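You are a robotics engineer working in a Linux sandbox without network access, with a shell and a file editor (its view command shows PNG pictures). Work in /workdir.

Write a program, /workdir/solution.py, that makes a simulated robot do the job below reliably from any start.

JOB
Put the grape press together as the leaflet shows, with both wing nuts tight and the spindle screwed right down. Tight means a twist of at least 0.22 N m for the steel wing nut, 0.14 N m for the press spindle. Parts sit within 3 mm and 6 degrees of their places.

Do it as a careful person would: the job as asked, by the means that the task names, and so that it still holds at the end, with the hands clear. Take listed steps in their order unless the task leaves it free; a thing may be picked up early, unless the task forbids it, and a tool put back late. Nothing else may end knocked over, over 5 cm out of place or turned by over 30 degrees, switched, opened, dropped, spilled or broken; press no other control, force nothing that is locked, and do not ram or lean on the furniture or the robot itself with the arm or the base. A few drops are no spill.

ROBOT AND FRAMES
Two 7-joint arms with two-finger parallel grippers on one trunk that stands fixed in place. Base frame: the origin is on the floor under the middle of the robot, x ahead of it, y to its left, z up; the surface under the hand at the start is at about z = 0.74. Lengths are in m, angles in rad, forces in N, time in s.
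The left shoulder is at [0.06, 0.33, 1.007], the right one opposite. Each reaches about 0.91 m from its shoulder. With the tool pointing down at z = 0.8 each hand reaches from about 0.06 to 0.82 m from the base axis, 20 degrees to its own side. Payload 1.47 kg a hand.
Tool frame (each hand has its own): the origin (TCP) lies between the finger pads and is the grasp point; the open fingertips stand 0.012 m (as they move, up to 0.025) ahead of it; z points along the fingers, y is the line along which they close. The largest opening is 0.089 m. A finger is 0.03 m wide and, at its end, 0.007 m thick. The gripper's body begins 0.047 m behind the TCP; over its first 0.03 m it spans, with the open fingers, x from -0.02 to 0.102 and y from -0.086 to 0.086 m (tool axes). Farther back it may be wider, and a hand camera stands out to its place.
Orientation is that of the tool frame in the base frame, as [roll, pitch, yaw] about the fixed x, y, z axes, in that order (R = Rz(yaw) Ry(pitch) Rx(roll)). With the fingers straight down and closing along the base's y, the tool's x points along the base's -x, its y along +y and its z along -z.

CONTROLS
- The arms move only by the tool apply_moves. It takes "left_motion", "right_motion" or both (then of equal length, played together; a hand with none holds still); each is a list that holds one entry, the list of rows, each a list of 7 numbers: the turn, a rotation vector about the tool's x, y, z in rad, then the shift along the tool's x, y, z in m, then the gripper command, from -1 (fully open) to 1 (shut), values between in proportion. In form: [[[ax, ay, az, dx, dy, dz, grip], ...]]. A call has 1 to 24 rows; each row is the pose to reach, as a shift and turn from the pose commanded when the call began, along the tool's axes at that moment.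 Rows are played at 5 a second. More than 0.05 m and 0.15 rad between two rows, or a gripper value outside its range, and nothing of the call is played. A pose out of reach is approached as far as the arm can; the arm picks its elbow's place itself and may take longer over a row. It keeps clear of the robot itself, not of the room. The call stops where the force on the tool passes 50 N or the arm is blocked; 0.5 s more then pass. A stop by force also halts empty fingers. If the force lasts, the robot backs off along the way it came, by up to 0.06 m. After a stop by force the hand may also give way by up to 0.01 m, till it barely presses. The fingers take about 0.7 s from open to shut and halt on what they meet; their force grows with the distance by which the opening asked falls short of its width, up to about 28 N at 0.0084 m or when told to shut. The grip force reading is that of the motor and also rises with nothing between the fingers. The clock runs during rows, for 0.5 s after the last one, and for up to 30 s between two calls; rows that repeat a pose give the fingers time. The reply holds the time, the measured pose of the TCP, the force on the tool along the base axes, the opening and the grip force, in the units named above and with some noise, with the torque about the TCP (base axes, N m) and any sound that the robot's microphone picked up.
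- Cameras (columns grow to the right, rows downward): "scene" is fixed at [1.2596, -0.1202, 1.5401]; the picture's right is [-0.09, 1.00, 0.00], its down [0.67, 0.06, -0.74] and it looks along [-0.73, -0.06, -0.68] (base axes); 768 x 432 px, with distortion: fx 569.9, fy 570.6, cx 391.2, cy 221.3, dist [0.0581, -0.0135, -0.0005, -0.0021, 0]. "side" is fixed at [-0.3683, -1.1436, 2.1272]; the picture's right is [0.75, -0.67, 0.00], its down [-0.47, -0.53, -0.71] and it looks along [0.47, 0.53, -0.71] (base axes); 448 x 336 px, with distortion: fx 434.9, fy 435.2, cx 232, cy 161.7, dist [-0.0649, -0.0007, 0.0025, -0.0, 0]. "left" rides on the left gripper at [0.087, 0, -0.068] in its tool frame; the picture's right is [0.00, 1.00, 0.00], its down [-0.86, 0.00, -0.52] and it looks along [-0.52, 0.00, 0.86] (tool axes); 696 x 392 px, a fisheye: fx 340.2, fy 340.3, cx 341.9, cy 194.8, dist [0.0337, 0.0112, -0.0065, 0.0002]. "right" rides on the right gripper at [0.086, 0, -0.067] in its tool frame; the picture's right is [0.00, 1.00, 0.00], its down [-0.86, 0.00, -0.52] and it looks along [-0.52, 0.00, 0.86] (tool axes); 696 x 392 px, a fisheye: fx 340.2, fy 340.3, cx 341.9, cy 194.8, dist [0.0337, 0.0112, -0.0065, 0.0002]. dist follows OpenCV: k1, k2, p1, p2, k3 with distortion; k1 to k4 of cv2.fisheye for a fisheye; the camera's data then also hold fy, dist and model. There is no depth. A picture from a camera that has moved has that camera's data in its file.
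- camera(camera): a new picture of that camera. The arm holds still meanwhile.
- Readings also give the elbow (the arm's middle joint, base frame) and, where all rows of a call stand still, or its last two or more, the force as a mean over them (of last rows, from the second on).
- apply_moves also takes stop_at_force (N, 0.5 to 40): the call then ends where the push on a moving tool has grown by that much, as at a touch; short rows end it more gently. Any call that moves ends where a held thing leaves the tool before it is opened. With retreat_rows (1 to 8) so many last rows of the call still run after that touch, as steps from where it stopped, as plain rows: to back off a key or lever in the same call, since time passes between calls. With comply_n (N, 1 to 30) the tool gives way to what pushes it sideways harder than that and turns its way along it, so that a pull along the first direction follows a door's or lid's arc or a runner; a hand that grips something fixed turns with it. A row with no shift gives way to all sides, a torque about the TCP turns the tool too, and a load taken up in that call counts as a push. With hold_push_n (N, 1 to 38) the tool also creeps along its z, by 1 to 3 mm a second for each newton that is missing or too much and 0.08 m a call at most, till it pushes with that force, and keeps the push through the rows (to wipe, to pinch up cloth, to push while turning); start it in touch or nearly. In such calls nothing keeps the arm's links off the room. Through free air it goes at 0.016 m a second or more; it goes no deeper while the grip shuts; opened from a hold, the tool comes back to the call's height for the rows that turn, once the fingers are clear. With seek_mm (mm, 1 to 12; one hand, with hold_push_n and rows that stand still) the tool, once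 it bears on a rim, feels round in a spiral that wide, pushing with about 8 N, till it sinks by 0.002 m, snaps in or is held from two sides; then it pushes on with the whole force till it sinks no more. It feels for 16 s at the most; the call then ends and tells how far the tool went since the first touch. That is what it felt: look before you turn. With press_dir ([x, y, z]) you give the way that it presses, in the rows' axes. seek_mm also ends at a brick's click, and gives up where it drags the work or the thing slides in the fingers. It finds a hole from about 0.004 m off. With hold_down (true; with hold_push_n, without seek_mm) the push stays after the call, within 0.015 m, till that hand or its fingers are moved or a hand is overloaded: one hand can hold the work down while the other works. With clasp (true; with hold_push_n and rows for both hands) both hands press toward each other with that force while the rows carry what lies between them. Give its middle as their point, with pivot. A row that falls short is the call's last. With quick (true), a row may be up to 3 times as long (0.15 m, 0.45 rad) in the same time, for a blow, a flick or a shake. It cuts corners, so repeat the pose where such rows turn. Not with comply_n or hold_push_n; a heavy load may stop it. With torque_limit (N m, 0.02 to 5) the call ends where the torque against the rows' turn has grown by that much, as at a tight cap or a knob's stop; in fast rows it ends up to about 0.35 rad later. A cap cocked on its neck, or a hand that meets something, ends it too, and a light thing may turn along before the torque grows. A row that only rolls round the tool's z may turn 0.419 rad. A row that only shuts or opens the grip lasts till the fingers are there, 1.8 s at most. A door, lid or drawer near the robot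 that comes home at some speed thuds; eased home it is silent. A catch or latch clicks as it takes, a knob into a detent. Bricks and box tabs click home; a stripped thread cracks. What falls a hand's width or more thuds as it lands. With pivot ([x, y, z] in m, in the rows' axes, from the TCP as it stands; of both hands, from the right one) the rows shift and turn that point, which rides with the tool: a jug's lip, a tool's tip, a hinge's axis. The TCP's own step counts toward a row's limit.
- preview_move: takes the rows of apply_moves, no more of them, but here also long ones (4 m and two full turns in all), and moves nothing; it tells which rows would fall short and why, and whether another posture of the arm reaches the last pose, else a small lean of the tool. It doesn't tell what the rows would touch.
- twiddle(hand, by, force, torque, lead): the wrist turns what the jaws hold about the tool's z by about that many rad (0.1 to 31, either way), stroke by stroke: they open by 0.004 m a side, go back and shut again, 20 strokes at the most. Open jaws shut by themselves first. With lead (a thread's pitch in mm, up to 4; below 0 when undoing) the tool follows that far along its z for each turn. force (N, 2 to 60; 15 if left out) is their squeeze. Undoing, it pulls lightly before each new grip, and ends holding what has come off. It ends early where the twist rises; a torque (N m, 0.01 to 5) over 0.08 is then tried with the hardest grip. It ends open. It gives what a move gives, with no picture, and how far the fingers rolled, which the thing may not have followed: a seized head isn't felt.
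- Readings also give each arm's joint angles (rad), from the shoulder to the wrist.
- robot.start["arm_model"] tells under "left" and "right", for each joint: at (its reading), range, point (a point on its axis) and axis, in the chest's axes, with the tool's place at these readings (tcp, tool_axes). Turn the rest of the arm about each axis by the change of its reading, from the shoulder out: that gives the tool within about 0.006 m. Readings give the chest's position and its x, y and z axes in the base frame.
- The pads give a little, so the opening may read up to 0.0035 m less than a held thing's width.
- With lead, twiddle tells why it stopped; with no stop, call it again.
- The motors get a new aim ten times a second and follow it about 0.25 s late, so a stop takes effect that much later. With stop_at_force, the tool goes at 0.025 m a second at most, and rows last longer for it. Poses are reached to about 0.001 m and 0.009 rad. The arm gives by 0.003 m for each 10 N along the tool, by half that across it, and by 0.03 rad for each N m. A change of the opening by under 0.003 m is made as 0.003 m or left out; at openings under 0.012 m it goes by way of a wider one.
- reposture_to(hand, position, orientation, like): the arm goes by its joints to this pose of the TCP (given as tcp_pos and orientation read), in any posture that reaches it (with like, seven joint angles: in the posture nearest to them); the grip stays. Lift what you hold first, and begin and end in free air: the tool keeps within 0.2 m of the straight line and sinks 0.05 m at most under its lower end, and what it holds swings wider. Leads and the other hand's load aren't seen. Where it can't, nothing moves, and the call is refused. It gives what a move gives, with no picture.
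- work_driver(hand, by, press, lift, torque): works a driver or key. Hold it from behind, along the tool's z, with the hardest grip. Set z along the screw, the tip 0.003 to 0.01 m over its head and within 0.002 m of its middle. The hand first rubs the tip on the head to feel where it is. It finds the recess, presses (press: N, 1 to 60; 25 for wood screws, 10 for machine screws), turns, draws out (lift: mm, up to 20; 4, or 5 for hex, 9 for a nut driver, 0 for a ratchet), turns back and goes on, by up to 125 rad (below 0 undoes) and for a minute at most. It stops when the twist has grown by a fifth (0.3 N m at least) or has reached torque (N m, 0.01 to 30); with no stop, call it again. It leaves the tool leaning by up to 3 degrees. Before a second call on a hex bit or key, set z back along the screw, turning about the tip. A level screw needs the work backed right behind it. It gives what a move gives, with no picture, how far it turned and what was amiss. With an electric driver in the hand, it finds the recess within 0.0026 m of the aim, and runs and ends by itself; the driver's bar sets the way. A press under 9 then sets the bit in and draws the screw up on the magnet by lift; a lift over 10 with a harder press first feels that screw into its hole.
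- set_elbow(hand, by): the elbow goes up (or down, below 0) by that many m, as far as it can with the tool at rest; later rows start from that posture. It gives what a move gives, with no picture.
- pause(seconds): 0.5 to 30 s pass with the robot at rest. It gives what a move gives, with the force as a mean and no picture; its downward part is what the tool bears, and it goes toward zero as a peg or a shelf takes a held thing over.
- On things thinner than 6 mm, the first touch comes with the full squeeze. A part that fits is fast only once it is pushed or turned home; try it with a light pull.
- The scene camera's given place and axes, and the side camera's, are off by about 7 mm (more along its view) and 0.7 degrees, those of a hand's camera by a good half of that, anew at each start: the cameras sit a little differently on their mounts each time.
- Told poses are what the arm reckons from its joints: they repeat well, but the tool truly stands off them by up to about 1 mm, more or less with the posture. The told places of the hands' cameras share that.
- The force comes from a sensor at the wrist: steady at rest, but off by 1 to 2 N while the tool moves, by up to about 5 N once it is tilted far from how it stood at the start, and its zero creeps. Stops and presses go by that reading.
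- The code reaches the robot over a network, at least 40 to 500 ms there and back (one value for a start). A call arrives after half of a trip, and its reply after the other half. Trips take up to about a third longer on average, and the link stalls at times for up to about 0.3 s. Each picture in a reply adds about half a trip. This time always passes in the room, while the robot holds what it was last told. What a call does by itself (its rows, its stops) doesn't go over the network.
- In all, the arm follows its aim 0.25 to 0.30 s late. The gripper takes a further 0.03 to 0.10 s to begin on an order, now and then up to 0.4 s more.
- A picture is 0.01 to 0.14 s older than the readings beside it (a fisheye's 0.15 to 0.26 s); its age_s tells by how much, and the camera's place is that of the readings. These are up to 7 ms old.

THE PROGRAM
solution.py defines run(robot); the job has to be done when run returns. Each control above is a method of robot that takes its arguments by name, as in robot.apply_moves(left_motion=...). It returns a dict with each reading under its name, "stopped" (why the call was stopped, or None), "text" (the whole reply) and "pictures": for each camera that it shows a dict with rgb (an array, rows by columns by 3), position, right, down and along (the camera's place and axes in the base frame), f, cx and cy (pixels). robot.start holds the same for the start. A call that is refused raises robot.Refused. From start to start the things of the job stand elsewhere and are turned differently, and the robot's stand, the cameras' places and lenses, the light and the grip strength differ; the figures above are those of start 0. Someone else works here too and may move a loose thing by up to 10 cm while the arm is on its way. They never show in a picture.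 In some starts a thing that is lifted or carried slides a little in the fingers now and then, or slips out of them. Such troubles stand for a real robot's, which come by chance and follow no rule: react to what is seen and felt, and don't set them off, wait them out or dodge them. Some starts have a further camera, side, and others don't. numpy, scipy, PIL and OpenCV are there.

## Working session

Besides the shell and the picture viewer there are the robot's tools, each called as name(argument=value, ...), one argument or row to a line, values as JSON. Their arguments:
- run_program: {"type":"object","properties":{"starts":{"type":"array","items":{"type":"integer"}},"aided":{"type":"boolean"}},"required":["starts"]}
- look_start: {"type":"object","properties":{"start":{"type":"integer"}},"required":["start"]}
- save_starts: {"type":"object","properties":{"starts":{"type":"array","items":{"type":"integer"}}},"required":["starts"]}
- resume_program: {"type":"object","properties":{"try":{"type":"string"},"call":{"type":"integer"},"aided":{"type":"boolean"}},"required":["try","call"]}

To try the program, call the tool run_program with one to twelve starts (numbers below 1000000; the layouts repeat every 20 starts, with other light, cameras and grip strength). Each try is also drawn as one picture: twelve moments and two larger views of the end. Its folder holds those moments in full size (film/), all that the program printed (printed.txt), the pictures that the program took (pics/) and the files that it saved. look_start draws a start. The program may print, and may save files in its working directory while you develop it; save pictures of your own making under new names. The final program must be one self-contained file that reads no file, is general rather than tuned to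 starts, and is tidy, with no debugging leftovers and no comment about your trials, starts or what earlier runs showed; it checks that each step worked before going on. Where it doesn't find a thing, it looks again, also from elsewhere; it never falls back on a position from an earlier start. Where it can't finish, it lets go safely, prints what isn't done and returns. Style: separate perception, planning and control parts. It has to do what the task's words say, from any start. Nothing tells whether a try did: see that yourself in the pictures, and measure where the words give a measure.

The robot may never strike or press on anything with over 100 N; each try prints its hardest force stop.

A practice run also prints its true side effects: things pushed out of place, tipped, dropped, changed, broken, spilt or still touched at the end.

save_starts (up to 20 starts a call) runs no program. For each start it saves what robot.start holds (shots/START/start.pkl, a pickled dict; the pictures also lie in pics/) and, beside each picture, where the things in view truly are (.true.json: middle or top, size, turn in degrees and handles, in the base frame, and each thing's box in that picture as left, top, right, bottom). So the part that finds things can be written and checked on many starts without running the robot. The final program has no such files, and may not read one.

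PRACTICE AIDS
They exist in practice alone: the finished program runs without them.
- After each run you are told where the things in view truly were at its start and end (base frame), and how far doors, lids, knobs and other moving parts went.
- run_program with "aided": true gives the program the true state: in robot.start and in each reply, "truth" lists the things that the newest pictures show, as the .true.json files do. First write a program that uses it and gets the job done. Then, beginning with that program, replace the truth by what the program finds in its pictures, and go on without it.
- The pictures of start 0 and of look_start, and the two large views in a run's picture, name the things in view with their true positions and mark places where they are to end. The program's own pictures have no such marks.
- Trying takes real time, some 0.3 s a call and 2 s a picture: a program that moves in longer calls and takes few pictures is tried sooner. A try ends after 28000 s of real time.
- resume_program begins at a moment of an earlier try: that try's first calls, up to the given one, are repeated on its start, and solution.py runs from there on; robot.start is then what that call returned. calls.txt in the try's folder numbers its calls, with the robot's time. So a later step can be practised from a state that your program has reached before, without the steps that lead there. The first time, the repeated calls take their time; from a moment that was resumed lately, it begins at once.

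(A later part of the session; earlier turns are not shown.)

```bash
cd /workdir; cat src/p0_head.py src/p1_geometry.py src/p2_models.py
```

```text
"""Assembles the grape press in the leaflet's order: plate, staves, hoop, collars, yoke, wing nuts, spindle.

The file has five parts: geometry, models of the things, perception, planning and control; the job's steps come last.
"""
import itertools
import math

import cv2
import numpy as np
from scipy.optimize import least_squares
from scipy.spatial import cKDTree
from scipy.spatial.transform import Rotation


# ======================================================================================================================
# Geometry: poses and simple solids
# ======================================================================================================================

X, Y, Z = np.eye(3)
CORNERS = np.array(list(itertools.product((0, 1), repeat=3)))


def turned(vector):
    return Rotation.from_rotvec(vector).as_matrix()


def rotation_vector(matrix):
    return Rotation.from_matrix(matrix[:3, :3]).as_rotvec()


def pose(position=(0, 0, 0), rotation=None):
    result = np.eye(4)
    result[:3, 3] = position
    if rotation is not None:
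        result[:3, :3] = rotation
    return result


def shift(x=0.0, y=0.0, z=0.0):
    return pose((x, y, z))


def turn(axis, angle):
    return pose(rotation=turned(axis * angle))


def inverse(frame):
    return pose(-frame[:3, 3] @ frame[:3, :3], frame[:3, :3].T)


def carry(frame, points):
    return np.asarray(points, float) @ frame[:3, :3].T + frame[:3, 3]


def yaw_of(frame):
    return math.atan2(frame[1, 0], frame[0, 0])


def wrap(angle, period=2 * math.pi):
    return (angle + period / 2) % period - period / 2


def unit(vectors):
    return vectors / (np.linalg.norm(vectors, axis=-1, keepdims=True) + 1e-12)


def apart(first, second):
    """Level distance between two poses."""
    return float(np.linalg.norm(first[:2, 3] - second[:2, 3]))


def between(start, end, stride=0.04, twist=0.13):
    """Poses along the straight way from start (left out) to end."""
    offset, rotation = end[:3, 3] - start[:3, 3], rotation_vector(inverse(start) @ end)
    count = max(1, math.ceil(max(np.linalg.norm(offset) / stride, np.linalg.norm(rotation) / twist)))
    return [pose(start[:3, 3] + offset * share, start[:3, :3] @ turned(rotation * share))
            for share in np.arange(1, count + 1) / count]


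def few(items, count):
    """So many of the items, evenly picked."""
    return items[np.linspace(0, len(items) - 1, count).round().astype(int)]


def spaced(start, end, step):
    """Points spread along a line, and its direction at each."""
    count = max(1, round(float(np.linalg.norm(end - start)) / step))
    share = (np.arange(count)[:, None] + 0.5) / count
    return start + share * (end - start), np.tile(unit(end - start), (count, 1))


class Solid:
    """A convex outline drawn out along z from low to high, perhaps with a bore, placed by a frame.

    lines names the edges that show in pictures: t(op), b(ottom), s(ide), and the bore's top h(ole) and f(oot).
    """

    def __init__(self, low, high, frame, lines):
        self.low, self.high, self.lines = low, high, lines
        self.frame = np.eye(4) if frame is None else frame
        self.back = inverse(self.frame)

    def placed(self, frame, lines=None):
        other = object.__new__(type(self))
        other.__dict__.update(self.__dict__)
        Solid.__init__(other, self.low, self.high, frame @ self.frame, self.lines if lines is None else lines)
        return other

    def distance(self, points):
        """Signed distance of points from the surface."""
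        local = carry(self.back, points)
        side = self.level_distance(local[..., :2])
        end = np.maximum(self.low - local[..., 2], local[..., 2] - self.high)
        return np.hypot(np.maximum(side, 0), np.maximum(end, 0)) + np.minimum(np.maximum(side, end), 0)

    def hides(self, points, eye):
        """Which of the points the solid hides from the eye."""
        start = carry(self.back, points)
        way = carry(self.back, eye) - start
        way[np.abs(way) < 1e-9] = 1e-9
        ends = (np.array([self.low, self.high]) - start[:, 2:]) / way[:, 2:]
        enter, leave = self.level_span(start[:, :2], way[:, :2], False)
        enter = np.maximum(np.maximum(enter, ends.min(1)), 0)
        leave = np.minimum(np.minimum(leave, ends.max(1)), 1)
        hidden = leave > enter
        if self.bore:
            bore_enter, bore_leave = self.level_span(start[:, :2], way[:, :2], True)
            hidden &= (bore_enter > enter) | (bore_leave < leave)
        return hidden

    def skin(self, step):
        """Points spread over the side and both ends."""
        rim = self.rim(False, step)[0]
        if isinstance(self, Prism):
            rim = np.r_[rim, self.corners]
        middle = rim.mean(0)
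        inner = self.rim(True, step)[0] if self.bore else middle[None]
        across = float(np.linalg.norm(rim - inner[0], axis=1).min())
        share = np.linalg.norm(inner - middle, axis=1).mean() / np.linalg.norm(rim - middle, axis=1).mean()
        face = np.concatenate([middle + (rim - middle) * scale for scale in np.linspace(share, 1, 2 + int(across / step / 1.5))])
        heights = np.linspace(self.low, self.high, 2 + int((self.high - self.low) / step))
        return carry(self.frame, np.concatenate([rim + Z * height for height in heights[1:-1]]
                                                + [face + Z * self.low, face + Z * self.high]))

    def edges(self, eye, step):
        """Points on the edges that face the eye, their directions, and a way from each into the solid."""
        eye = carry(self.back, eye)
        found = [(np.zeros((0, 3)),) * 3]
        for letter, inner, height, up in (("t", False, self.high, 1), ("b", False, self.low, -1),
                                          ("h", True, self.high, 1), ("f", True, self.low, -1)):
            if letter in self.lines and (self.bore or not inner):
                points, along = self.rim(inner, step)
                points = points + Z * height
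                outward = np.cross(along, Z) * (-1 if inner else 1)
                seen = (np.sum((eye - points) * outward, 1) > 0) | ((eye[2] - height) * up > 0)
                found.append((points[seen], along[seen], -outward[seen] - Z * up))
        if "s" in self.lines:
            for foot, inward in self.uprights(eye):
                points, along = spaced(foot + Z * self.low, foot + Z * self.high, step)
                found.append((points, along, np.tile(inward, (len(points), 1))))
        points, along, inward = (np.concatenate(part) for part in zip(*found))
        return carry(self.frame, points), along @ self.back[:3, :3], inward @ self.back[:3, :3]


class Cylinder(Solid):
    def __init__(self, radius, low, high, frame=None, bore=0.0, lines="tbsh"):
        super().__init__(low, high, frame, lines)
        self.radius, self.bore = radius, bore

    def level_distance(self, points):
        radius = np.linalg.norm(points, axis=-1)
        return np.maximum(radius - self.radius, self.bore - radius) if self.bore else radius - self.radius

    def level_span(self, start, way, inner):
        square, mixed = np.sum(way * way, 1), np.sum(start * way, 1)
        root = mixed ** 2 - square * (np.sum(start * start, 1) - (self.bore if inner else self.radius) ** 2)
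        half = np.where(root > 0, np.sqrt(np.abs(root)) / square, -1e9)
        return -mixed / square - half, -mixed / square + half

    def rim(self, inner, step):
        radius = self.bore if inner else self.radius
        angles = np.linspace(0, 2 * math.pi, max(12, round(2 * math.pi * radius / step)), endpoint=False)
        outward = np.stack([np.cos(angles), np.sin(angles), 0 * angles], 1)
        return outward * radius, np.cross(Z, outward)

    def uprights(self, eye):
        distance = math.hypot(eye[0], eye[1])
        if distance <= self.radius:
            return []
        angles = math.atan2(eye[1], eye[0]) + np.array([1, -1]) * math.acos(self.radius / distance)
        return [(way * self.radius, -way) for way in np.stack([np.cos(angles), np.sin(angles), [0, 0]], 1)]


class Prism(Solid):
    """Its corners run anticlockwise; a bore is the same outline, scaled by that factor."""

    def __init__(self, corners, low, high, frame=None, bore=0.0, lines="tbsh"):
        super().__init__(low, high, frame, lines)
        self.corners, self.bore = np.c_[np.array(corners, float), np.zeros(len(corners))], bore
        self.normals = unit(np.cross(np.roll(self.corners, -1, 0) - self.corners, Z))[:, :2]
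        self.offsets = np.sum(self.normals * self.corners[:, :2], 1)
        self.radius = float(np.linalg.norm(self.corners, axis=1).max())

    def level_distance(self, points):
        along = points @ self.normals.T
        outer = (along - self.offsets).max(-1)
        return np.maximum(outer, -(along - self.offsets * self.bore).max(-1)) if self.bore else outer

    def level_span(self, start, way, inner):
        rate = way @ self.normals.T
        rate[np.abs(rate) < 1e-12] = 1e-12
        meets = (self.offsets * (self.bore if inner else 1) - start @ self.normals.T) / rate
        return np.where(rate < 0, meets, -1e9).max(1), np.where(rate > 0, meets, 1e9).min(1)

    def rim(self, inner, step):
        corners = self.corners * (self.bore if inner else 1)
        sides = [spaced(a, b, step) for a, b in zip(corners, np.roll(corners, -1, 0))]
        return tuple(np.concatenate(part) for part in zip(*sides))

    def uprights(self, eye):
        facing = self.normals @ eye[:2] > self.offsets
        inward = -unit(np.c_[self.normals + np.roll(self.normals, 1, 0), np.zeros(len(facing))])
        return [(self.corners[i], inward[i]) for i in np.flatnonzero(facing | np.roll(facing, 1))]


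def box(xs, ys, zs, frame=None, lines="tbs"):
    (x0, x1), (y0, y1) = (sorted(span) if np.ndim(span) else (-span, span) for span in (xs, ys))
    return Prism([(x0, y0), (x1, y0), (x1, y1), (x0, y1)], zs[0], zs[1], frame, lines=lines)


def placed(solids, frame, lines=None):
    return [solid.placed(frame, lines) for solid in solids]


def visible_edges(solids, eye, step, screens=()):
    """Points and directions of the solids' edges that neither the solids nor the screens hide from the eye."""
    parts = [solid.edges(eye, step) for solid in solids]
    owner = np.concatenate([np.full(len(part[0]), index) for index, part in enumerate(parts)])
    points, along, inward = (np.concatenate(part) for part in zip(*parts))
    probes, seen = points + 0.0002 * inward, np.ones(len(points), bool)
    for index, solid in enumerate(itertools.chain(solids, screens)):
        seen &= ~solid.hides(probes, eye) | (owner == index)
    return points[seen], along[seen], inward[seen]


# ======================================================================================================================
# Models: the hand, and the things of the job (in metres; each thing stands on z = 0 of its own frame)
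# ======================================================================================================================

TABLE = 0.74
UPRIGHT = np.eye(4)
GREY, WARM, RED = range(3)
FULL_OPENING = 0.0888
GAP = 0.0045                # between a pad and a thing, while the hand comes and goes

POST_Y = 0.106
POST_TIP = 0.1725
POST_SHOULDER = 0.11
POCKET_RADIUS = 0.058
POCKET_MOUTH = 0.0487
BASE_FLOOR = 0.03
STAVE_HEIGHT = 0.085
HOOP_SKIRT = 0.013
COLLAR_HEIGHT = 0.03
YOKE_HEIGHT = 0.016
HUB_HEIGHT = 0.022
SLOTS = [shift(x, y, 0.014) for x in (-0.048, 0, 0.048) for y in (-0.03, 0.03)]


def fingertip(opening):
    """How far the fingertips stand ahead of the TCP: the fingers swing on links."""
    return -0.03 + math.sqrt(0.055 ** 2 - (opening / 2 - 0.0089) ** 2)


def hand_boxes(opening, tip):
    """The hand as boxes in the tool's frame, each as its lowest and its highest corner."""
    half = opening / 2
    finger = np.array([((-0.015, half, tip - 0.04), (0.015, half + 0.007, tip)),
                       ((-0.012, half, tip - 0.04), (0.012, half + 0.013, tip - 0.01)),
                       ((-0.018, half, -0.06), (0.018, half + 0.021, tip - 0.035)),
                       ((-0.012, half, -0.08), (0.012, half + 0.047, tip - 0.062))])
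    body = np.array([((-0.02, -0.052, -0.07), (0.02, 0.052, -0.047)),
                     ((-0.039, -0.052, -0.16), (0.039, 0.052, -0.07)),
                     ((-0.054, -0.018, -0.125), (0, 0.018, -0.083)),
                     ((0.03, -0.016, -0.135), (0.09, 0.016, -0.09)),
                     ((0.074, -0.016, -0.105), (0.112, 0.016, -0.06)),
                     ((-0.046, -0.046, -0.29), (0.046, 0.046, -0.16))])
    return np.concatenate([finger, np.sort(finger * (1, -1, 1), 1), body])


def finger_screens(opening):
    """What the fingers hide from the hand's own camera, with a margin."""
    boxes = hand_boxes(opening, fingertip(opening))[:9] + np.array([[-0.001], [0.001]])
    return [box(*corners.T) for corners in boxes]


class Grip:
    """A way to hold a thing: the tool's pose in the thing's frame.

    The pads close along closing on the point, which lies bite behind the fingertips and aside from their middle.
    The fingers point along toward, swung by lean about the closing line, away from the camera's side.
    cant is how the thing is to be tipped when this grip stands it on the table, to keep the pads off the top.
    """

    def __init__(self, point, closing, toward, width, bite, lean=0.0, aside=0.0, cost=0.0, cant=None, gap=GAP):
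        axes = np.c_[np.cross(closing, toward), closing, toward] @ turned(-Y * lean)
        self.tool = pose(point, axes) @ shift(-aside, 0, bite - fingertip(width))
        self.width, self.cost, self.opening = width, cost, width + 2 * gap
        self.cant = np.eye(4) if cant is None else cant


class Kind:
    """A sort of thing: its solids and hue, the turns that leave it alike, its grips, and the ways it rests on a table.

    shanks are round stretches that can be gripped from any side, each as its height and its width.
    """

    def __init__(self, name, solids, hue, symmetry=1, grips=(), rests=(UPRIGHT,), step=0.004, reversible=False, shanks=()):
        self.name, self.solids, self.hue, self.step, self.reversible = name, solids, hue, step, reversible
        self.symmetry, self.grips, self.rests, self.shanks = symmetry, list(grips), list(rests), shanks
        points = np.concatenate([solid.skin(step) for solid in solids])
        self.skin = points[np.unique(np.round(points / (0.7 * step)), axis=0, return_index=True)[1]]
        self.bounds = np.array([points.min(0), points.max(0)])
        self.middle = self.bounds.mean(0)
        self.radius = float(np.linalg.norm(points - self.middle, axis=1).max())
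        self.girth = float(np.linalg.norm((points - self.middle)[:, :2], axis=1).max())
        self.turns = [turn(Z, 2 * math.pi * index / symmetry) for index in range(symmetry)]
        if reversible:
            self.turns += [like @ pose(2 * self.middle) @ turn(X, math.pi) for like in self.turns]
        self.core = few(self.skin + 0.002 * unit(self.middle - self.skin), 30)
        self.sketches = {}

    def sketch(self, eye):
        """Some points on the edges that show from about this eye, and their directions."""
        key = tuple(np.round(5 * unit(eye - self.middle)))
        if key not in self.sketches:
            points, along, _ = visible_edges(self.solids, self.middle + 0.3 * unit(np.array(key)), self.step * 0.75)
            self.sketches[key] = few(points, 40 + int(400 * self.radius)), few(along, 40 + int(400 * self.radius))
        return self.sketches[key]

    def shank_grips(self, frame):
        """Grips from above on the shanks of a thing that lies in this pose."""
        up, grips = frame[2, :3], []
        for rank, (height, width) in enumerate(self.shanks if abs(up[2]) < 0.7 else ()):
            bite = min(0.005, carry(frame, Z * height)[2] - TABLE - 0.0015)
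            grips += [Grip(Z * height, side * unit(np.cross(Z, up)), -up, width, bite - 0.006 * abs(lean), lean, 0.025 * lean, rank + 2 * abs(lean))
                      for side in (1, -1) for lean in (0.0, -0.35, 0.35) if bite > 0.002]
        return grips

    def resting_turns(self, step, rests=None):
        """Rotations, about so many radians apart, in which the thing rests on a table."""
        spans = [(rest, 2 * math.pi / (self.symmetry if rest[2, 2] > 0.9 else 1 + self.reversible)) for rest in rests or self.rests]
        return [turned(Z * yaw) @ rest[:3, :3] for rest, span in spans
                for yaw in np.linspace(0, span, math.ceil(span / step - 1e-6), endpoint=False)]

    def all_turns(self, arc):
        """Rotations that leave no point of the thing farther than about arc from the next one."""
        step, span = min(arc / self.radius, 0.5), 2 * math.pi / self.symmetry
        spins = np.linspace(0, span, math.ceil(span / max(min(arc / self.girth, 0.5), 0.27)), endpoint=False)
        return [turned(Z * yaw) @ turned(X * tilt) @ turned(Z * spin)
                for tilt in np.arange(0, math.pi / (1 + self.reversible) + step / 2, step)
                for yaw in np.linspace(0, 2 * math.pi, 1 + int(2 * math.pi * abs(math.sin(tilt)) / step), endpoint=False) for spin in spins]


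def lying(height, dip=0.0):
    return shift(z=height) @ turn(X, math.pi / 2 + dip)


def twelve_sides(apothem):
    angles = np.arange(12) * math.pi / 6
    return np.c_[np.cos(angles), np.sin(angles)] * apothem / math.cos(math.pi / 12)


def base_solids():
    """The base's x points away from the spout."""
    solids = [Prism(twelve_sides(outer), BASE_FLOOR, POCKET_MOUTH, bore=inner / outer, lines="th")
              for inner, outer in ((0.0485, 0.0515), (0.0645, 0.0675))]
    wedge = [(0.0545, -0.001), (0.0645, -0.0037), (0.0645, 0.0037), (0.0545, 0.001)]
    solids += [Prism(wedge, BASE_FLOOR, POCKET_MOUTH, turn(Z, index * math.pi / 6), lines="t") for index in range(12)]
    solids += [Cylinder(0.094, BASE_FLOOR, 0.0425, bore=0.0896, lines="thf"), Cylinder(0.094, 0.014, BASE_FLOOR, lines="b"),
               Cylinder(0.08, 0, 0.014, lines=""), box((-0.118, -0.09), 0.011, (0.02, 0.036), lines="t")]
    for side in (1, -1):
        solids += [box(0.014, (side * 0.09, side * 0.12), (0.014, 0.031), lines="t"),
                   Cylinder(0.0078, 0.031, POST_SHOULDER, shift(y=side * POST_Y), lines="ts"),
                   Cylinder(0.0036, POST_SHOULDER, POST_TIP, shift(y=side * POST_Y), lines="ts")]
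    return solids


def yoke_solids():
    solids = [Cylinder(0.0175, 0, HUB_HEIGHT, bore=0.0065)]
    for side in (1, -1):
        solids += [box((side * 0.013, side * 0.098), 0.011, (0, YOKE_HEIGHT), lines="tb"),
                   Cylinder(0.014, 0, YOKE_HEIGHT, shift(side * POST_Y), bore=0.005)]
    return solids


def nut_solids():
    wing = np.array([(8, 2), (21.5, 9.1), (24.4, 14.8), (23.9, 22.6), (18.1, 25.7), (11.1, 21.3), (7.4, 12.6)]) / 1000
    return [Cylinder(0.009, 0, 0.0125, bore=0.0049)] + [
        Prism(wing, -0.002, 0.002, turn(Z, angle) @ turn(X, math.pi / 2), lines="tb") for angle in (0, math.pi)]


def leaflet_solids():
    """A slanted sheet on a card, with its panels' frames, and rings that stand for its drawings."""
    slant = shift(z=0.004) @ turn(Y, -1.05)
    solids = [Prism([(0.004, 0), (0.18, 0), (0.145, 0.245)], -0.19, 0.19, turn(X, math.pi / 2), lines=""),
              box((0, 0.19), 0.21, (0, 0.003), lines=""), box((0, 0.3), 0.21, (-0.003, 0), slant, "t"),
              box((0.091, 0.18), 0.2, (0.0005, 0.0006), slant, "t")]
    drawings = [*itertools.product((0.125, 0.207), (0.148, 0.048, -0.052, -0.152)), (0.04, 0.15), (0.042, 0.022), (0.045, -0.128)]
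    return solids + [Cylinder(0.022, 0.0005, 0.0006, slant @ shift(*spot), bore=0.012, lines="th") for spot in drawings]


def from_above(point, closing, width, bite, leans, cost=0.0):
    return [Grip(point, closing, -Z, width, bite, lean, cost=cost + 2 * abs(lean)) for lean in leans]


def from_side(point, width, bite, leans=(0.0,), closing=X, cost=0.0):
    """Grips from above on a lying thing."""
    return [Grip(point, side * closing, np.cross(closing, Z), width, bite, lean, 0.02 * lean, cost + 2 * abs(lean))
            for lean in leans for side in (1, -1)]


def for_raising(point, width, bite, aside, lean, closing=X, cant=None):
    """Slanted grips on a lying thing, by a corner of the pads, with which it can be turned upright."""
    return [Grip(point, side * closing, np.cross(closing, Z), width, bite, -side * lean, side * aside, 1 - 0.5 * side, cant) for side in (1, -1)]


LEANS = (0.0, -0.2, 0.2, -0.4, 0.4, -0.6)

BASE = Kind("base", base_solids(), RED)
LEAFLET = Kind("leaflet", leaflet_solids(), GREY, step=0.012)
STAND = Kind("stand", [box(0.03, 0.03, (0, 0.01)), Cylinder(0.016, 0.01, 0.075, bore=0.008, lines="tsh")], WARM, 4)
RACK = Kind("rack", [box(0.075, 0.05, (0, 0.012))] + [
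    box(0.066, (y - 0.0024, y + 0.0024), (0.012, 0.034), lines="t") for y in (-0.0396, -0.0204, 0.0204, 0.0396)], WARM, 2, step=0.006)

STAVE_GRIPS = from_above((0, 0, 0.079), Y, 0.01, 0.007, LEANS) + from_above((0, 0, 0.079), X, 0.024, 0.007, LEANS, 2.0)
STAVE = Kind("stave", [box(0.012, 0.005, (0, STAVE_HEIGHT))], WARM, 2,
             STAVE_GRIPS + for_raising((0, 0, 0.07), 0.024, 0.002, -0.0125, 0.8) + for_raising((0, 0, 0.07), 0.01, 0.006, -0.009, 0.8, Y)
             + from_side((0, 0, 0.0425), 0.024, 0.0035, cost=1.0) + from_side((0, 0, 0.068), 0.024, 0.0035, cost=1.5)
             + from_side((0, 0, 0.0425), 0.01, 0.005, closing=Y, cost=1.0),
             [UPRIGHT, lying(0.005), lying(0.012) @ turn(Z, math.pi / 2)], reversible=True)
FULL_RACK = Kind("rack of staves", RACK.solids + [solid for slot in SLOTS for solid in placed(STAVE.solids, slot)], WARM, 2)

PLATE_GRIPS = from_above((0, 0, 0.054), Y, 0.023, 0.012, LEANS)
PLATE = Kind("plate", [Cylinder(0.047, 0, 0.012), Cylinder(0.0215, 0.012, 0.016, lines="t"),
                       Cylinder(0.0115, 0.016, 0.066, lines="ts")], WARM, 24, PLATE_GRIPS)

HOOP_GRIPS = from_above((0, 0.0625, 0.01), Y, 0.016, 0.0075, (0.0,))
HOOP = Kind("hoop", [Cylinder(0.0705, HOOP_SKIRT, 0.016, bore=0.0558, lines="thf"),
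                     Cylinder(0.0705, 0, HOOP_SKIRT, bore=0.067, lines="bs")], GREY, 24, HOOP_GRIPS)

COLLAR_GRIPS = from_above((0, 0, 0.02), Y, 0.022, 0.008, LEANS)
COLLAR = Kind("collar", [Cylinder(0.011, 0, COLLAR_HEIGHT, bore=0.005)], WARM, 24,
              COLLAR_GRIPS + for_raising((0, 0, 0.0235), 0.022, 0.006, -0.009, 0.8) + from_side((0, 0, 0.015), 0.022, 0.005, LEANS[:5], cost=1.0),
              [UPRIGHT, lying(0.011)], reversible=True)

YOKE_GRIPS = [Grip((0, 0, 0.011), Y, -Z, 0.035, 0.007), Grip((0, 0, 0.013), Y, -Z, 0.035, 0.006, cost=1.0, gap=0.0025)]
YOKE = Kind("yoke", yoke_solids(), RED, 2, YOKE_GRIPS)

WING_GRIP = Grip((0, 0, 0.021), Y, -Z, 0.004, 0.003)
NUT = Kind("wing nut", nut_solids(), GREY, 2,
           [WING_GRIP] + from_above((0, 0, 0.018), X, 0.049, 0.004, (0.0, -0.3, 0.3), 1.0)
           + for_raising((0, 0, 0.017), 0.049, 0.0055, -0.0098, 0.8, cant=shift(y=-0.009) @ turn(X, 0.3) @ shift(y=0.009))
           + from_side((0, 0, 0.017), 0.049, 0.0045, (0.0, -0.25, 0.25, -0.49, 0.49)), [UPRIGHT, lying(0.009), lying(0.0138, 0.49)], 0.003)

HANDLE_GRIP = Grip((0, 0, 0.09), Y, -Z, 0.014, 0.005)
SPINDLE_GRIPS = for_raising((0, 0, 0.064), 0.02, 0.008, -0.0102, 0.96)
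SPINDLE = Kind("spindle", [Cylinder(0.0042, 0, 0.058, lines="bs"), Cylinder(0.01, 0.058, 0.084, lines="bs"),
                           box(0.026, 0.007, (0.084, 0.097))], GREY, 2,
               SPINDLE_GRIPS + from_side((0, 0, 0.09), 0.052, 0.004, cost=1.5), [lying(0.01)],
               shanks=((0.066, 0.02), (0.04, 0.0084), (0.022, 0.0084)))

SHOVING = Grip((0, 0, 0), Y, -Z, 0.0, 0.0, gap=0.0)


class Thread:
    """How a thing is screwed: by which grip, how far the fingers open to pass it, its pitch, its way down, its last twist."""

    def __init__(self, grip, opening, pitch, travel, twist):
        self.grip, self.opening, self.pitch, self.travel, self.twist = grip, opening, pitch, travel, twist


class Seat:
    """A place in the press, as a pose in the base's frame, and how a thing is put there.

    The thing is brought to drop over its place. On the way it is looked at from rise higher, and may catch up to mouth higher;
    the opening is then felt for within seek_mm.
    """

    def __init__(self, kind, place, grips, rise, mouth, drop=0.0, thread=None, seek_mm=2):
        self.kind, self.place, self.grips, self.rise, self.mouth, self.drop = kind, place, grips, rise, mouth, drop
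        self.thread, self.seek_mm = thread, seek_mm
        self.thing, self.tight, self.done = None, False, False

    def holds(self, frame, higher=0.0):
        """Whether a thing whose pose in the base's frame is this one sits in the seat, or at most so much higher."""
        for like in self.kind.turns:
            offset = inverse(self.place) @ frame @ like
            x, y, z = carry(offset, self.kind.middle) - self.kind.middle
            if (math.hypot(x, y) < 0.003 and -0.004 < z < 0.004 + higher and offset[2, 2] > math.cos(0.1)
                    and (self.thread or abs(yaw_of(offset)) < 0.14)):
                return True
        return False


def leaflet_steps():
    """The seats of each step; those of one step may be filled in any order. The first six pockets lie away from the spout."""
    pockets = [Seat(STAVE, turn(Z, angle) @ shift(POCKET_RADIUS, 0, BASE_FLOOR) @ turn(Z, math.pi / 2), STAVE_GRIPS, 0.1, 0.019)
               for angle in np.radians(np.arange(-75, 285, 30))]
    posts = [shift(y=side * POST_Y) for side in (1, -1)]
    yoke = POST_SHOULDER + COLLAR_HEIGHT
    stud, hub = Thread(WING_GRIP, 0.06, 0.00125, 0.008, 0.32), Thread(HANDLE_GRIP, 0.064, 0.0025, 0.011, 0.21)
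    return [[Seat(PLATE, shift(z=BASE_FLOOR), PLATE_GRIPS, 0.04, 0.019)], pockets[:6], pockets[6:],
            [Seat(HOOP, shift(z=BASE_FLOOR + STAVE_HEIGHT - HOOP_SKIRT), HOOP_GRIPS, 0.03, 0.006, 0.011)],
            [Seat(COLLAR, post @ shift(z=POST_SHOULDER), COLLAR_GRIPS, 0.078, POST_TIP - POST_SHOULDER) for post in posts],
            [Seat(YOKE, shift(z=yoke) @ turn(Z, math.pi / 2), YOKE_GRIPS, 0.048, POST_TIP - yoke)],
            [Seat(NUT, post @ shift(z=yoke + YOKE_HEIGHT), [WING_GRIP], 0.028, 0.0085, stud.travel, stud) for post in posts],
            [Seat(SPINDLE, shift(z=yoke + HUB_HEIGHT - 0.058), SPINDLE_GRIPS, 0.05, 0.04, 0.021, hub, 4)]]
```

```bash
cd /workdir; cat src/p3a_views.py src/p3b_search.py src/p3c_scene.py
```

```text
# ======================================================================================================================
# Perception: pictures, and the fitting of models to their edges
# ======================================================================================================================

class Mount:
    """How a hand camera truly sits, against its told place: a shift and a turn in the camera's axes."""

    def __init__(self):
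        self.error = np.zeros(6)
        self.doubt = np.array([0.005, 0.005, 0.008, 0.008, 0.008, 0.008])


def told_place(picture):
    left, _, right = np.linalg.svd(np.array([picture["right"], picture["down"], picture["along"]], float).T)
    return pose(picture["position"], left @ right)


class View:
    """A hand camera's picture, with the tool's pose and the solids of the hand that stand in its way."""

    def __init__(self, picture, mount, tool, screens):
        self.mount, self.tool, self.screens = mount, tool, screens
        self.rgb = np.asarray(picture["rgb"], np.uint8)
        self.told = told_place(picture)
        self.focal = np.array([picture["f"], picture["fy"]], float)
        self.middle = np.array([picture["cx"], picture["cy"]], float)
        self.lens = np.r_[1.0, picture["dist"]][::-1]
        self.size = np.array(self.rgb.shape[1::-1])
        self.tone = cv2.GaussianBlur(np.log(self.rgb.astype(np.float32) + 12), (0, 0), 0.6)

    @property
    def frame(self):
        return self.told @ pose(self.mount.error[:3], turned(self.mount.error[3:]))

    @property
    def eye(self):
        return self.frame[:3, 3]

    def project(self, points):
        local = carry(inverse(self.frame), points)
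        radius = np.hypot(local[..., 0], local[..., 1]) + 1e-12
        angle = np.minimum(np.arctan2(radius, local[..., 2]), 1.4)
        return local[..., :2] * (angle * np.polyval(self.lens, angle ** 2) / radius)[..., None] * self.focal + self.middle

    def rays(self, pixels):
        flat = (np.asarray(pixels, float) - self.middle) / self.focal
        radius = angle = np.linalg.norm(flat, axis=-1, keepdims=True) + 1e-12
        for _ in range(8):
            angle = radius / np.polyval(self.lens, angle ** 2)
        return np.concatenate([flat * np.sin(angle) / radius, np.cos(angle)], -1) @ self.frame[:3, :3].T

    def inside(self, pixels, margin=4):
        return (np.all((pixels > margin) & (pixels < self.size - 1 - margin), -1)
                & (np.linalg.norm(pixels - self.middle, axis=-1) < 375))

    @staticmethod
    def read(image, pixels):
        pixels = np.asarray(pixels, np.float32)
        return cv2.remap(image, pixels[..., 0], pixels[..., 1], cv2.INTER_LINEAR, borderMode=cv2.BORDER_REPLICATE)

    def find_edges(self, pixels, normals, reach):
        """Along each normal, the offset in pixels of the likeliest edge within reach, and its contrast."""
        steps = np.arange(-reach - 1.5, reach + 1.6, 0.5)
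        tangents = normals[:, ::-1] * (1, -1)
        line = pixels[:, None] + steps[None, :, None] * normals[:, None]
        profile = sum(self.read(self.tone, line + side * tangents[:, None]) for side in (-1.2, 0, 1.2)) / 3
        change = profile[:, 4:] - profile[:, :-4]
        bright = change.mean(-1)
        contrast = np.sqrt(bright ** 2 + 3 * np.sum((change - bright[..., None]) ** 2, -1))
        steps, before, here, after = steps[3:-3], contrast[:, :-2], contrast[:, 1:-1], contrast[:, 2:]
        merit = np.where((here > before) & (here >= after), here / (here + 0.15), 0) * np.exp(-(steps / reach) ** 2)
        best = np.arange(len(pixels)), merit.argmax(1)
        fraction = (before[best] - after[best]) / np.minimum(before[best] - 2 * here[best] + after[best], -1e-6) / 2
        return steps[best[1]] + 0.5 * np.clip(fraction, -0.5, 0.5), np.where(merit[best] > 0, here[best], 0)


class Body:
    """A model and its pose. doubt tells how far it may shift along, and turn about, its own axes.

    The pose of a body that is in_hand is given in the tool's frame.
    """

    def __init__(self, solids, frame, doubt, in_hand=False, screens=(), step=0.002):
        self.solids, self.frame, self.in_hand, self.screens, self.step = solids, frame, in_hand, screens, step
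        self.doubt = np.maximum(np.array(doubt, float), 1e-7)
        self.support, self.count = 0.0, 0

    def outline(self, view):
        """The edge points, in the body's frame, that the view should show, and their directions."""
        frame = self.seen_frame(view)
        screens = placed(list(self.screens) + view.screens, inverse(frame))
        points, along, _ = visible_edges(self.solids, carry(inverse(frame), view.eye), self.step, screens)
        keep = view.inside(view.project(carry(frame, points)))
        return points[keep], along[keep]

    def seen_frame(self, view):
        return view.tool @ self.frame if self.in_hand else self.frame


def edge_terms(body, view, outline, reach):
    """For a body's outline in a view: the misses in pixels, their weights, and their slopes by body and by mount."""
    frame, camera = body.seen_frame(view), view.frame
    points = carry(frame, outline[0])
    pixels = view.project(points)
    slopes = np.stack([view.project(points + 1e-5 * axis) - pixels for axis in (X, Y, Z)], -1) / 1e-5
    normals = unit(np.einsum("nij,nj->ni", slopes, outline[1] @ frame[:3, :3].T))[:, ::-1] * (1, -1)
    misses, contrast = view.find_edges(pixels, normals, reach)
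    weights = np.clip((contrast - 0.02) / 0.1, 0, 1) * np.maximum(1 - (misses / (reach + 0.5)) ** 2, 0) ** 2
    pull = np.einsum("ni,nij->nj", normals, slopes)
    by_body, by_mount = (np.c_[pull @ f[:3, :3], np.cross(points - f[:3, 3], pull) @ f[:3, :3]] for f in (frame, camera))
    return misses, weights, by_body, -by_mount


def fit(sightings, reaches=(4, 3, 2, 1.5, 1), mounts=()):
    """Moves the bodies, and the mounts that are given, till the models' edges lie on those in the pictures.

    sightings is a list of (body, view). Afterwards each body's support is the share of its outline that was found.
    """
    bodies = list(dict.fromkeys(body for body, _ in sightings))
    slots = {entry: 6 * index + np.arange(6) for index, entry in enumerate([*bodies, *mounts])}
    stiffness = np.concatenate([entry.doubt for entry in slots]) ** -2.0
    moved = np.concatenate([np.zeros(6 * len(bodies))] + [mount.error for mount in mounts])
    outlines = []
    for stage, reach in enumerate(reaches):
        if stage % 2 == 0:
            outlines = [(body, view, body.outline(view)) for body, view in sightings]
            outlines = [entry for entry in outlines if len(entry[2][0])]
        for _ in range(3):
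            matrix, vector = np.diag(stiffness), -stiffness * moved
            for body in bodies:
                body.support, body.count = 0.0, 0
            for body, view, outline in outlines:
                misses, weights, slopes, by_mount = edge_terms(body, view, outline, reach)
                body.support += float(np.sum(weights > 0.15))
                body.count += len(weights)
                where = slots[body]
                if view.mount in slots:
                    slopes, where = np.c_[slopes, by_mount], np.r_[where, slots[view.mount]]
                matrix[np.ix_(where, where)] += slopes.T @ (slopes * weights[:, None])
                vector[where] += slopes.T @ (weights * misses)
            step = np.linalg.solve(matrix, vector)
            moved += step
            for body in bodies:
                body.frame = body.frame @ pose(step[slots[body]][:3], turned(step[slots[body]][3:]))
            for mount in mounts:
                mount.error = moved[slots[mount]]
    for body in bodies:
        body.support /= max(body.count, 1)


# ======================================================================================================================
# Perception: searching the pictures for a thing
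# ======================================================================================================================

BINS = 8                    # edges are sorted by their direction
UNKNOWN = 0.3               # what a point counts for that a picture cannot tell about


def disc(radius):
    return cv2.getStructuringElement(cv2.MORPH_ELLIPSE, (2 * radius + 1,) * 2)


def direction_bins(view, points, along):
    pixels = view.project(np.stack([points, points + 1e-4 * along]))
    way = pixels[1] - pixels[0]
    return pixels[0], np.round(np.arctan2(way[:, 1], way[:, 0]) * BINS / math.pi).astype(int) % BINS


def thin_edges(tone):
    """For each pixel, the strength of the edge that runs through it, and that edge's direction."""
    bright = tone.mean(-1, keepdims=True)
    layers = np.concatenate([bright, 1.7 * (tone - bright)], -1)
    dx, dy = (cv2.Sobel(layers, cv2.CV_32F, *order, scale=0.25) for order in ((1, 0), (0, 1)))
    xx, yy, xy = (np.sum(a * b, -1) for a, b in ((dx, dx), (dy, dy), (dx, dy)))
    contrast, across = np.sqrt((xx + yy + np.hypot(xx - yy, 2 * xy)) / 2), np.arctan2(2 * xy, xx - yy) / 2
    grid = np.moveaxis(np.indices(contrast.shape)[::-1], 0, -1)
    step = np.stack([np.cos(across), np.sin(across)], -1)
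    ridge = (contrast >= View.read(contrast, grid + step)) & (contrast >= View.read(contrast, grid - step))
    noise = 2 * np.percentile(contrast, 30)
    return ridge * np.clip((contrast - noise) / (contrast + 0.06), 0, 1), across + math.pi / 2


class Clues:
    """What a view shows beyond the known things: edges by direction, hues, and how far it sees freely."""

    def __init__(self, view, things=()):
        self.view, self.spreads = view, {}
        self.depth = np.full(view.size[::-1], 9.0, np.float32)
        self.cover(np.concatenate([solid.skin(0.003) for solid in view.screens]), 0.003)
        self.depth[~view.inside(np.moveaxis(np.indices(self.depth.shape)[::-1], 0, -1))] = 0
        strength, direction = thin_edges(view.tone)
        self.edges = np.array([100 * strength * np.maximum(np.cos(2 * (direction - index * math.pi / BINS)), 0)
                               for index in range(BINS)], np.uint8)
        red, green, blue = np.moveaxis(cv2.GaussianBlur(view.tone, (0, 0), 1), -1, 0)
        ruddy = np.clip((red - 1.5 * green + 0.5 * blue - 0.2) / 0.2, 0, 1)
        tinted = np.clip((red - blue - 0.3) / 0.25, 0, 1)
        self.hues = (100 * np.array([1 - tinted, tinted * (1 - ruddy), tinted * ruddy])).astype(np.uint8)
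        self.explain(things)

    def explain(self, things):
        """Takes note of what the things hide, and of the edges that are theirs."""
        view = self.view
        things = [thing for thing in things if view.inside(view.project(carry(thing.frame, few(thing.kind.skin, 40)))).any()]
        for thing in things:
            self.cover(carry(thing.frame, thing.kind.skin), thing.kind.step)
        explained = np.zeros_like(self.edges)
        for thing in things:
            points, along, _ = visible_edges(placed(thing.kind.solids, thing.frame), view.eye, 0.002)
            pixels, bins = direction_bins(view, points, along)
            seen = self.sees(points, pixels, 0.012)
            explained[(bins[seen], *pixels[seen].round().astype(int).T[::-1])] = 1
        for index in range(BINS) if things else ():
            known = cv2.dilate(explained[[index - 1, index, (index + 1) % BINS]].max(0), disc(2)) > 0
            self.edges[index][known] = np.minimum(self.edges[index][known], int(100 * UNKNOWN))
            self.spreads = {}

    def cover(self, points, step):
        """Enters a surface, given by points so far apart, into the depth map."""
        pixels, depth = self.view.project(points), np.linalg.norm(points - self.view.eye, axis=1)
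        inside = self.view.inside(pixels, 0)
        if inside.any():
            layer = np.full_like(self.depth, 9.0)
            np.minimum.at(layer, tuple(pixels[inside].round().astype(int).T[::-1]), depth[inside])
            radius = math.ceil(0.6 * step * self.view.focal[0] / np.median(depth[inside]))
            self.depth = np.minimum(self.depth, cv2.erode(layer, np.ones((2 * radius + 1,) * 2, np.uint8)))

    def indices(self, pixels):
        pixels = np.clip(pixels.round().astype(np.int32), 0, self.view.size - 1)
        return pixels[..., 1] * self.view.size[0] + pixels[..., 0]

    def sees(self, points, pixels, slack=0.006):
        return np.linalg.norm(points - self.view.eye, axis=-1) < self.depth.ravel()[self.indices(pixels)] + slack

    def layers(self, radius):
        """For each pixel, in percent: the edges spread by so many pixels, the hues, and that it is seen."""
        if radius not in self.spreads:
            edges = [cv2.blur(cv2.dilate(layer, disc(radius)), (radius // 2 * 2 + 1,) * 2) for layer in self.edges]
            self.spreads[radius] = np.stack([*edges, *self.hues, np.full_like(edges[0], 100)], -1).reshape(-1, BINS + 4)
        return self.spreads[radius]

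    def sample(self, points, radius):
        pixels = self.view.project(points)
        values = self.layers(radius)[self.indices(pixels)]
        values[~self.sees(points, pixels)] = [100 * UNKNOWN] * (BINS + 3) + [0]
        return values

    def rate(self, kind, frame):
        """How much of the thing shows, and how well the edges and the hues there bear the pose out."""
        points, along, _ = visible_edges(placed(kind.solids, frame), self.view.eye, 0.5 * kind.step)
        pixels, bins = direction_bins(self.view, points, along)
        seen = self.sees(points, pixels)
        if seen.sum() <= 0.3 * len(seen):
            return 0.0, 0.0, 0.0
        distance = np.linalg.norm(points.mean(0) - self.view.eye)
        edges = self.layers(2 if distance < 0.2 else 1)[self.indices(pixels[seen]), bins[seen]]
        core = carry(frame, kind.core)
        pixels = self.view.project(core)
        hues = self.hues[kind.hue].ravel()[self.indices(pixels[self.sees(core, pixels)])]
        return seen.mean() / distance ** 2, edges.mean() / 100, hues.sum() / max(100 * len(hues), 1)

    def worth(self, points):
        """How well the view shows these points."""
        return float(np.mean(self.sees(points, self.view.project(points)) / np.linalg.norm(points - self.view.eye, axis=1) ** 2))


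def best_clues(clues, points, count):
    ranked = sorted(((entry.worth(points), index) for index, entry in enumerate(clues)), reverse=True)[:count]
    return [clues[index] for worth, index in ranked if worth > 0.25 * ranked[0][0]]


def resting(kind, rotation):
    """The pose, so turned, in which the thing's middle is over the origin and its lowest point on the table."""
    middle = rotation @ kind.middle
    return pose((-middle[0], -middle[1], TABLE - (kind.skin @ rotation[2]).min()), rotation)


def match(kind, clues, centre, half, cell, rotations, rises=(0.0, 0.0)):
    """For each rotation, the best pose within half of centre and between the rises over the table, with its score."""
    frames = [shift(*centre[:2], rises[0]) @ resting(kind, rotation) for rotation in rotations]
    span = np.concatenate([carry(frame, kind.bounds[CORNERS, np.arange(3)]) for frame in frames])
    steps = np.array([round(half / cell)] * 2 + [0])
    window = 2 * steps + 1 + (0, 0, round((rises[1] - rises[0]) / cell))
    low = span.min(0) - cell
    shape = np.ceil((span.max(0) - low) / cell).astype(int) + 1 + window
    grid = (low + cell * (np.moveaxis(np.indices(shape[::-1])[::-1], 0, -1) - steps)).astype(np.float32)
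    volumes = []
    for entry in clues:
        radius = max(1, round(0.75 * cell * entry.view.focal[0] / np.linalg.norm(span.mean(0) - entry.view.eye)))
        volume = np.ascontiguousarray(np.moveaxis(entry.sample(grid, radius), -1, 0))
        volumes.append(np.lib.stride_tricks.sliding_window_view(volume, tuple(window[::-1]), (1, 2, 3)))

    def mean(volume, channels, points):
        cells = np.round((points - low) / cell).astype(int)
        return volume[(channels, *cells.T[::-1])].sum(0, np.uint16) / np.float32(100 * len(points))

    found = []
    for frame in frames:
        score, seen, back, core = 0, 0, inverse(frame), carry(frame, kind.core)
        for entry, volume in zip(clues, volumes):
            points, along = kind.sketch(carry(back, entry.view.eye))
            points = carry(frame, points)
            score = score + 0.7 * mean(volume, direction_bins(entry.view, points, along @ frame[:3, :3].T)[1], points)
            score = score + 0.3 * mean(volume, BINS + kind.hue, core) - UNKNOWN
            seen = seen + mean(volume, BINS + 3, core[::3])
        score = UNKNOWN + score / (seen + 0.6)
        best = np.unravel_index(score.argmax(), score.shape)
        found.append((float(score[best]), pose(cell * (best[::-1] - steps)) @ frame))
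    return found


# ======================================================================================================================
# Perception: what is where
# ======================================================================================================================

class Thing:
    """A thing of some kind, and its pose. A fitted one is in the press."""

    def __init__(self, kind, frame):
        self.kind, self.frame = kind, frame
        self.fitted, self.seen_close = False, False

    @property
    def middle(self):
        return carry(self.frame, self.kind.middle)


class Scene:
    """The things on the table, as far as they are known."""

    def __init__(self, things=()):
        self.things = list(things)
        self.ground = np.zeros((0, 2), np.float32)

    def without(self, *things):
        return Scene(thing for thing in self.things if thing not in things)

    def of(self, kind):
        return [thing for thing in self.things if thing.kind is kind]

    def loose(self, kind):
        return [thing for thing in self.of(kind) if not thing.fitted]

    @property
    def base(self):
        return self.of(BASE)[0]

    def riders(self, carrier):
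        """What goes along when a thing is moved: the base's fitted parts, or the staves in a rack's slots."""
        if carrier.kind is RACK:
            slots = np.array([carry(carrier.frame @ slot, STAVE.middle) for slot in SLOTS])
            return [stave for stave in self.loose(STAVE) if np.linalg.norm(slots - stave.middle, axis=1).min() < 0.008]
        return [thing for thing in self.things if thing.fitted and carrier.kind is BASE]

    def move(self, carrier, frame):
        for rider in self.riders(carrier):
            rider.frame = frame @ inverse(carrier.frame) @ rider.frame
        carrier.frame = frame

    def note_ground(self):
        """The table reaches at least as far as the things that stand on it."""
        points = np.concatenate([carry(thing.frame, thing.kind.skin[::20]) for thing in self.things])
        self.ground = cv2.convexHull(points[points[:, 2] < TABLE + 0.02, :2].astype(np.float32))

    def on_ground(self, point, margin):
        return cv2.pointPolygonTest(self.ground, (float(point[0]), float(point[1])), True) > margin

    def clashes(self, kind, frame, without=None):
        """Whether a thing in this pose would stand inside a known one."""
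        for thing in self.things:
            if thing is not without and np.linalg.norm(thing.middle - carry(frame, kind.middle)) < thing.kind.radius + kind.radius:
                offset = inverse(frame) @ thing.frame
                for outer, inner, offset in ((kind, thing.kind, offset), (thing.kind, kind, inverse(offset))):
                    points = carry(offset, few(inner.skin, 300))
                    if any(solid.distance(points).min() < -0.0055 for solid in outer.solids):
                        return True
        return False

    def screens(self, hidden, eyes):
        """The solids of the other things that may hide a thing from one of the eyes."""
        solids = []
        for thing in self.things:
            for eye in eyes if thing is not hidden else ():
                sight = hidden.middle - eye
                share = np.clip((thing.middle - eye) @ sight / (sight @ sight), 0, 1)
                if np.linalg.norm(thing.middle - eye - share * sight) < thing.kind.radius + hidden.kind.radius:
                    solids += placed(thing.kind.solids, thing.frame)
                    break
        return solids

    def refine(self, things, views, doubt, reaches=(4, 3, 2, 1.5, 1), mounts=()):
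        """For each thing: its pose as the views show it, and the share of its outline that they bear out.

        doubt tells how far it may be off, along and about level and upright axes.
        """
        levels = [pose(thing.middle) for thing in things]
        bodies = [Body(placed(thing.kind.solids, inverse(level) @ thing.frame), level, doubt, screens=self.screens(thing, [view.eye for view in views]))
                  for thing, level in zip(things, levels)]
        fit(list(itertools.product(bodies, views)), reaches, mounts)
        return [(body.frame @ inverse(level) @ thing.frame, body.support) for thing, level, body in zip(things, levels, bodies)]
```

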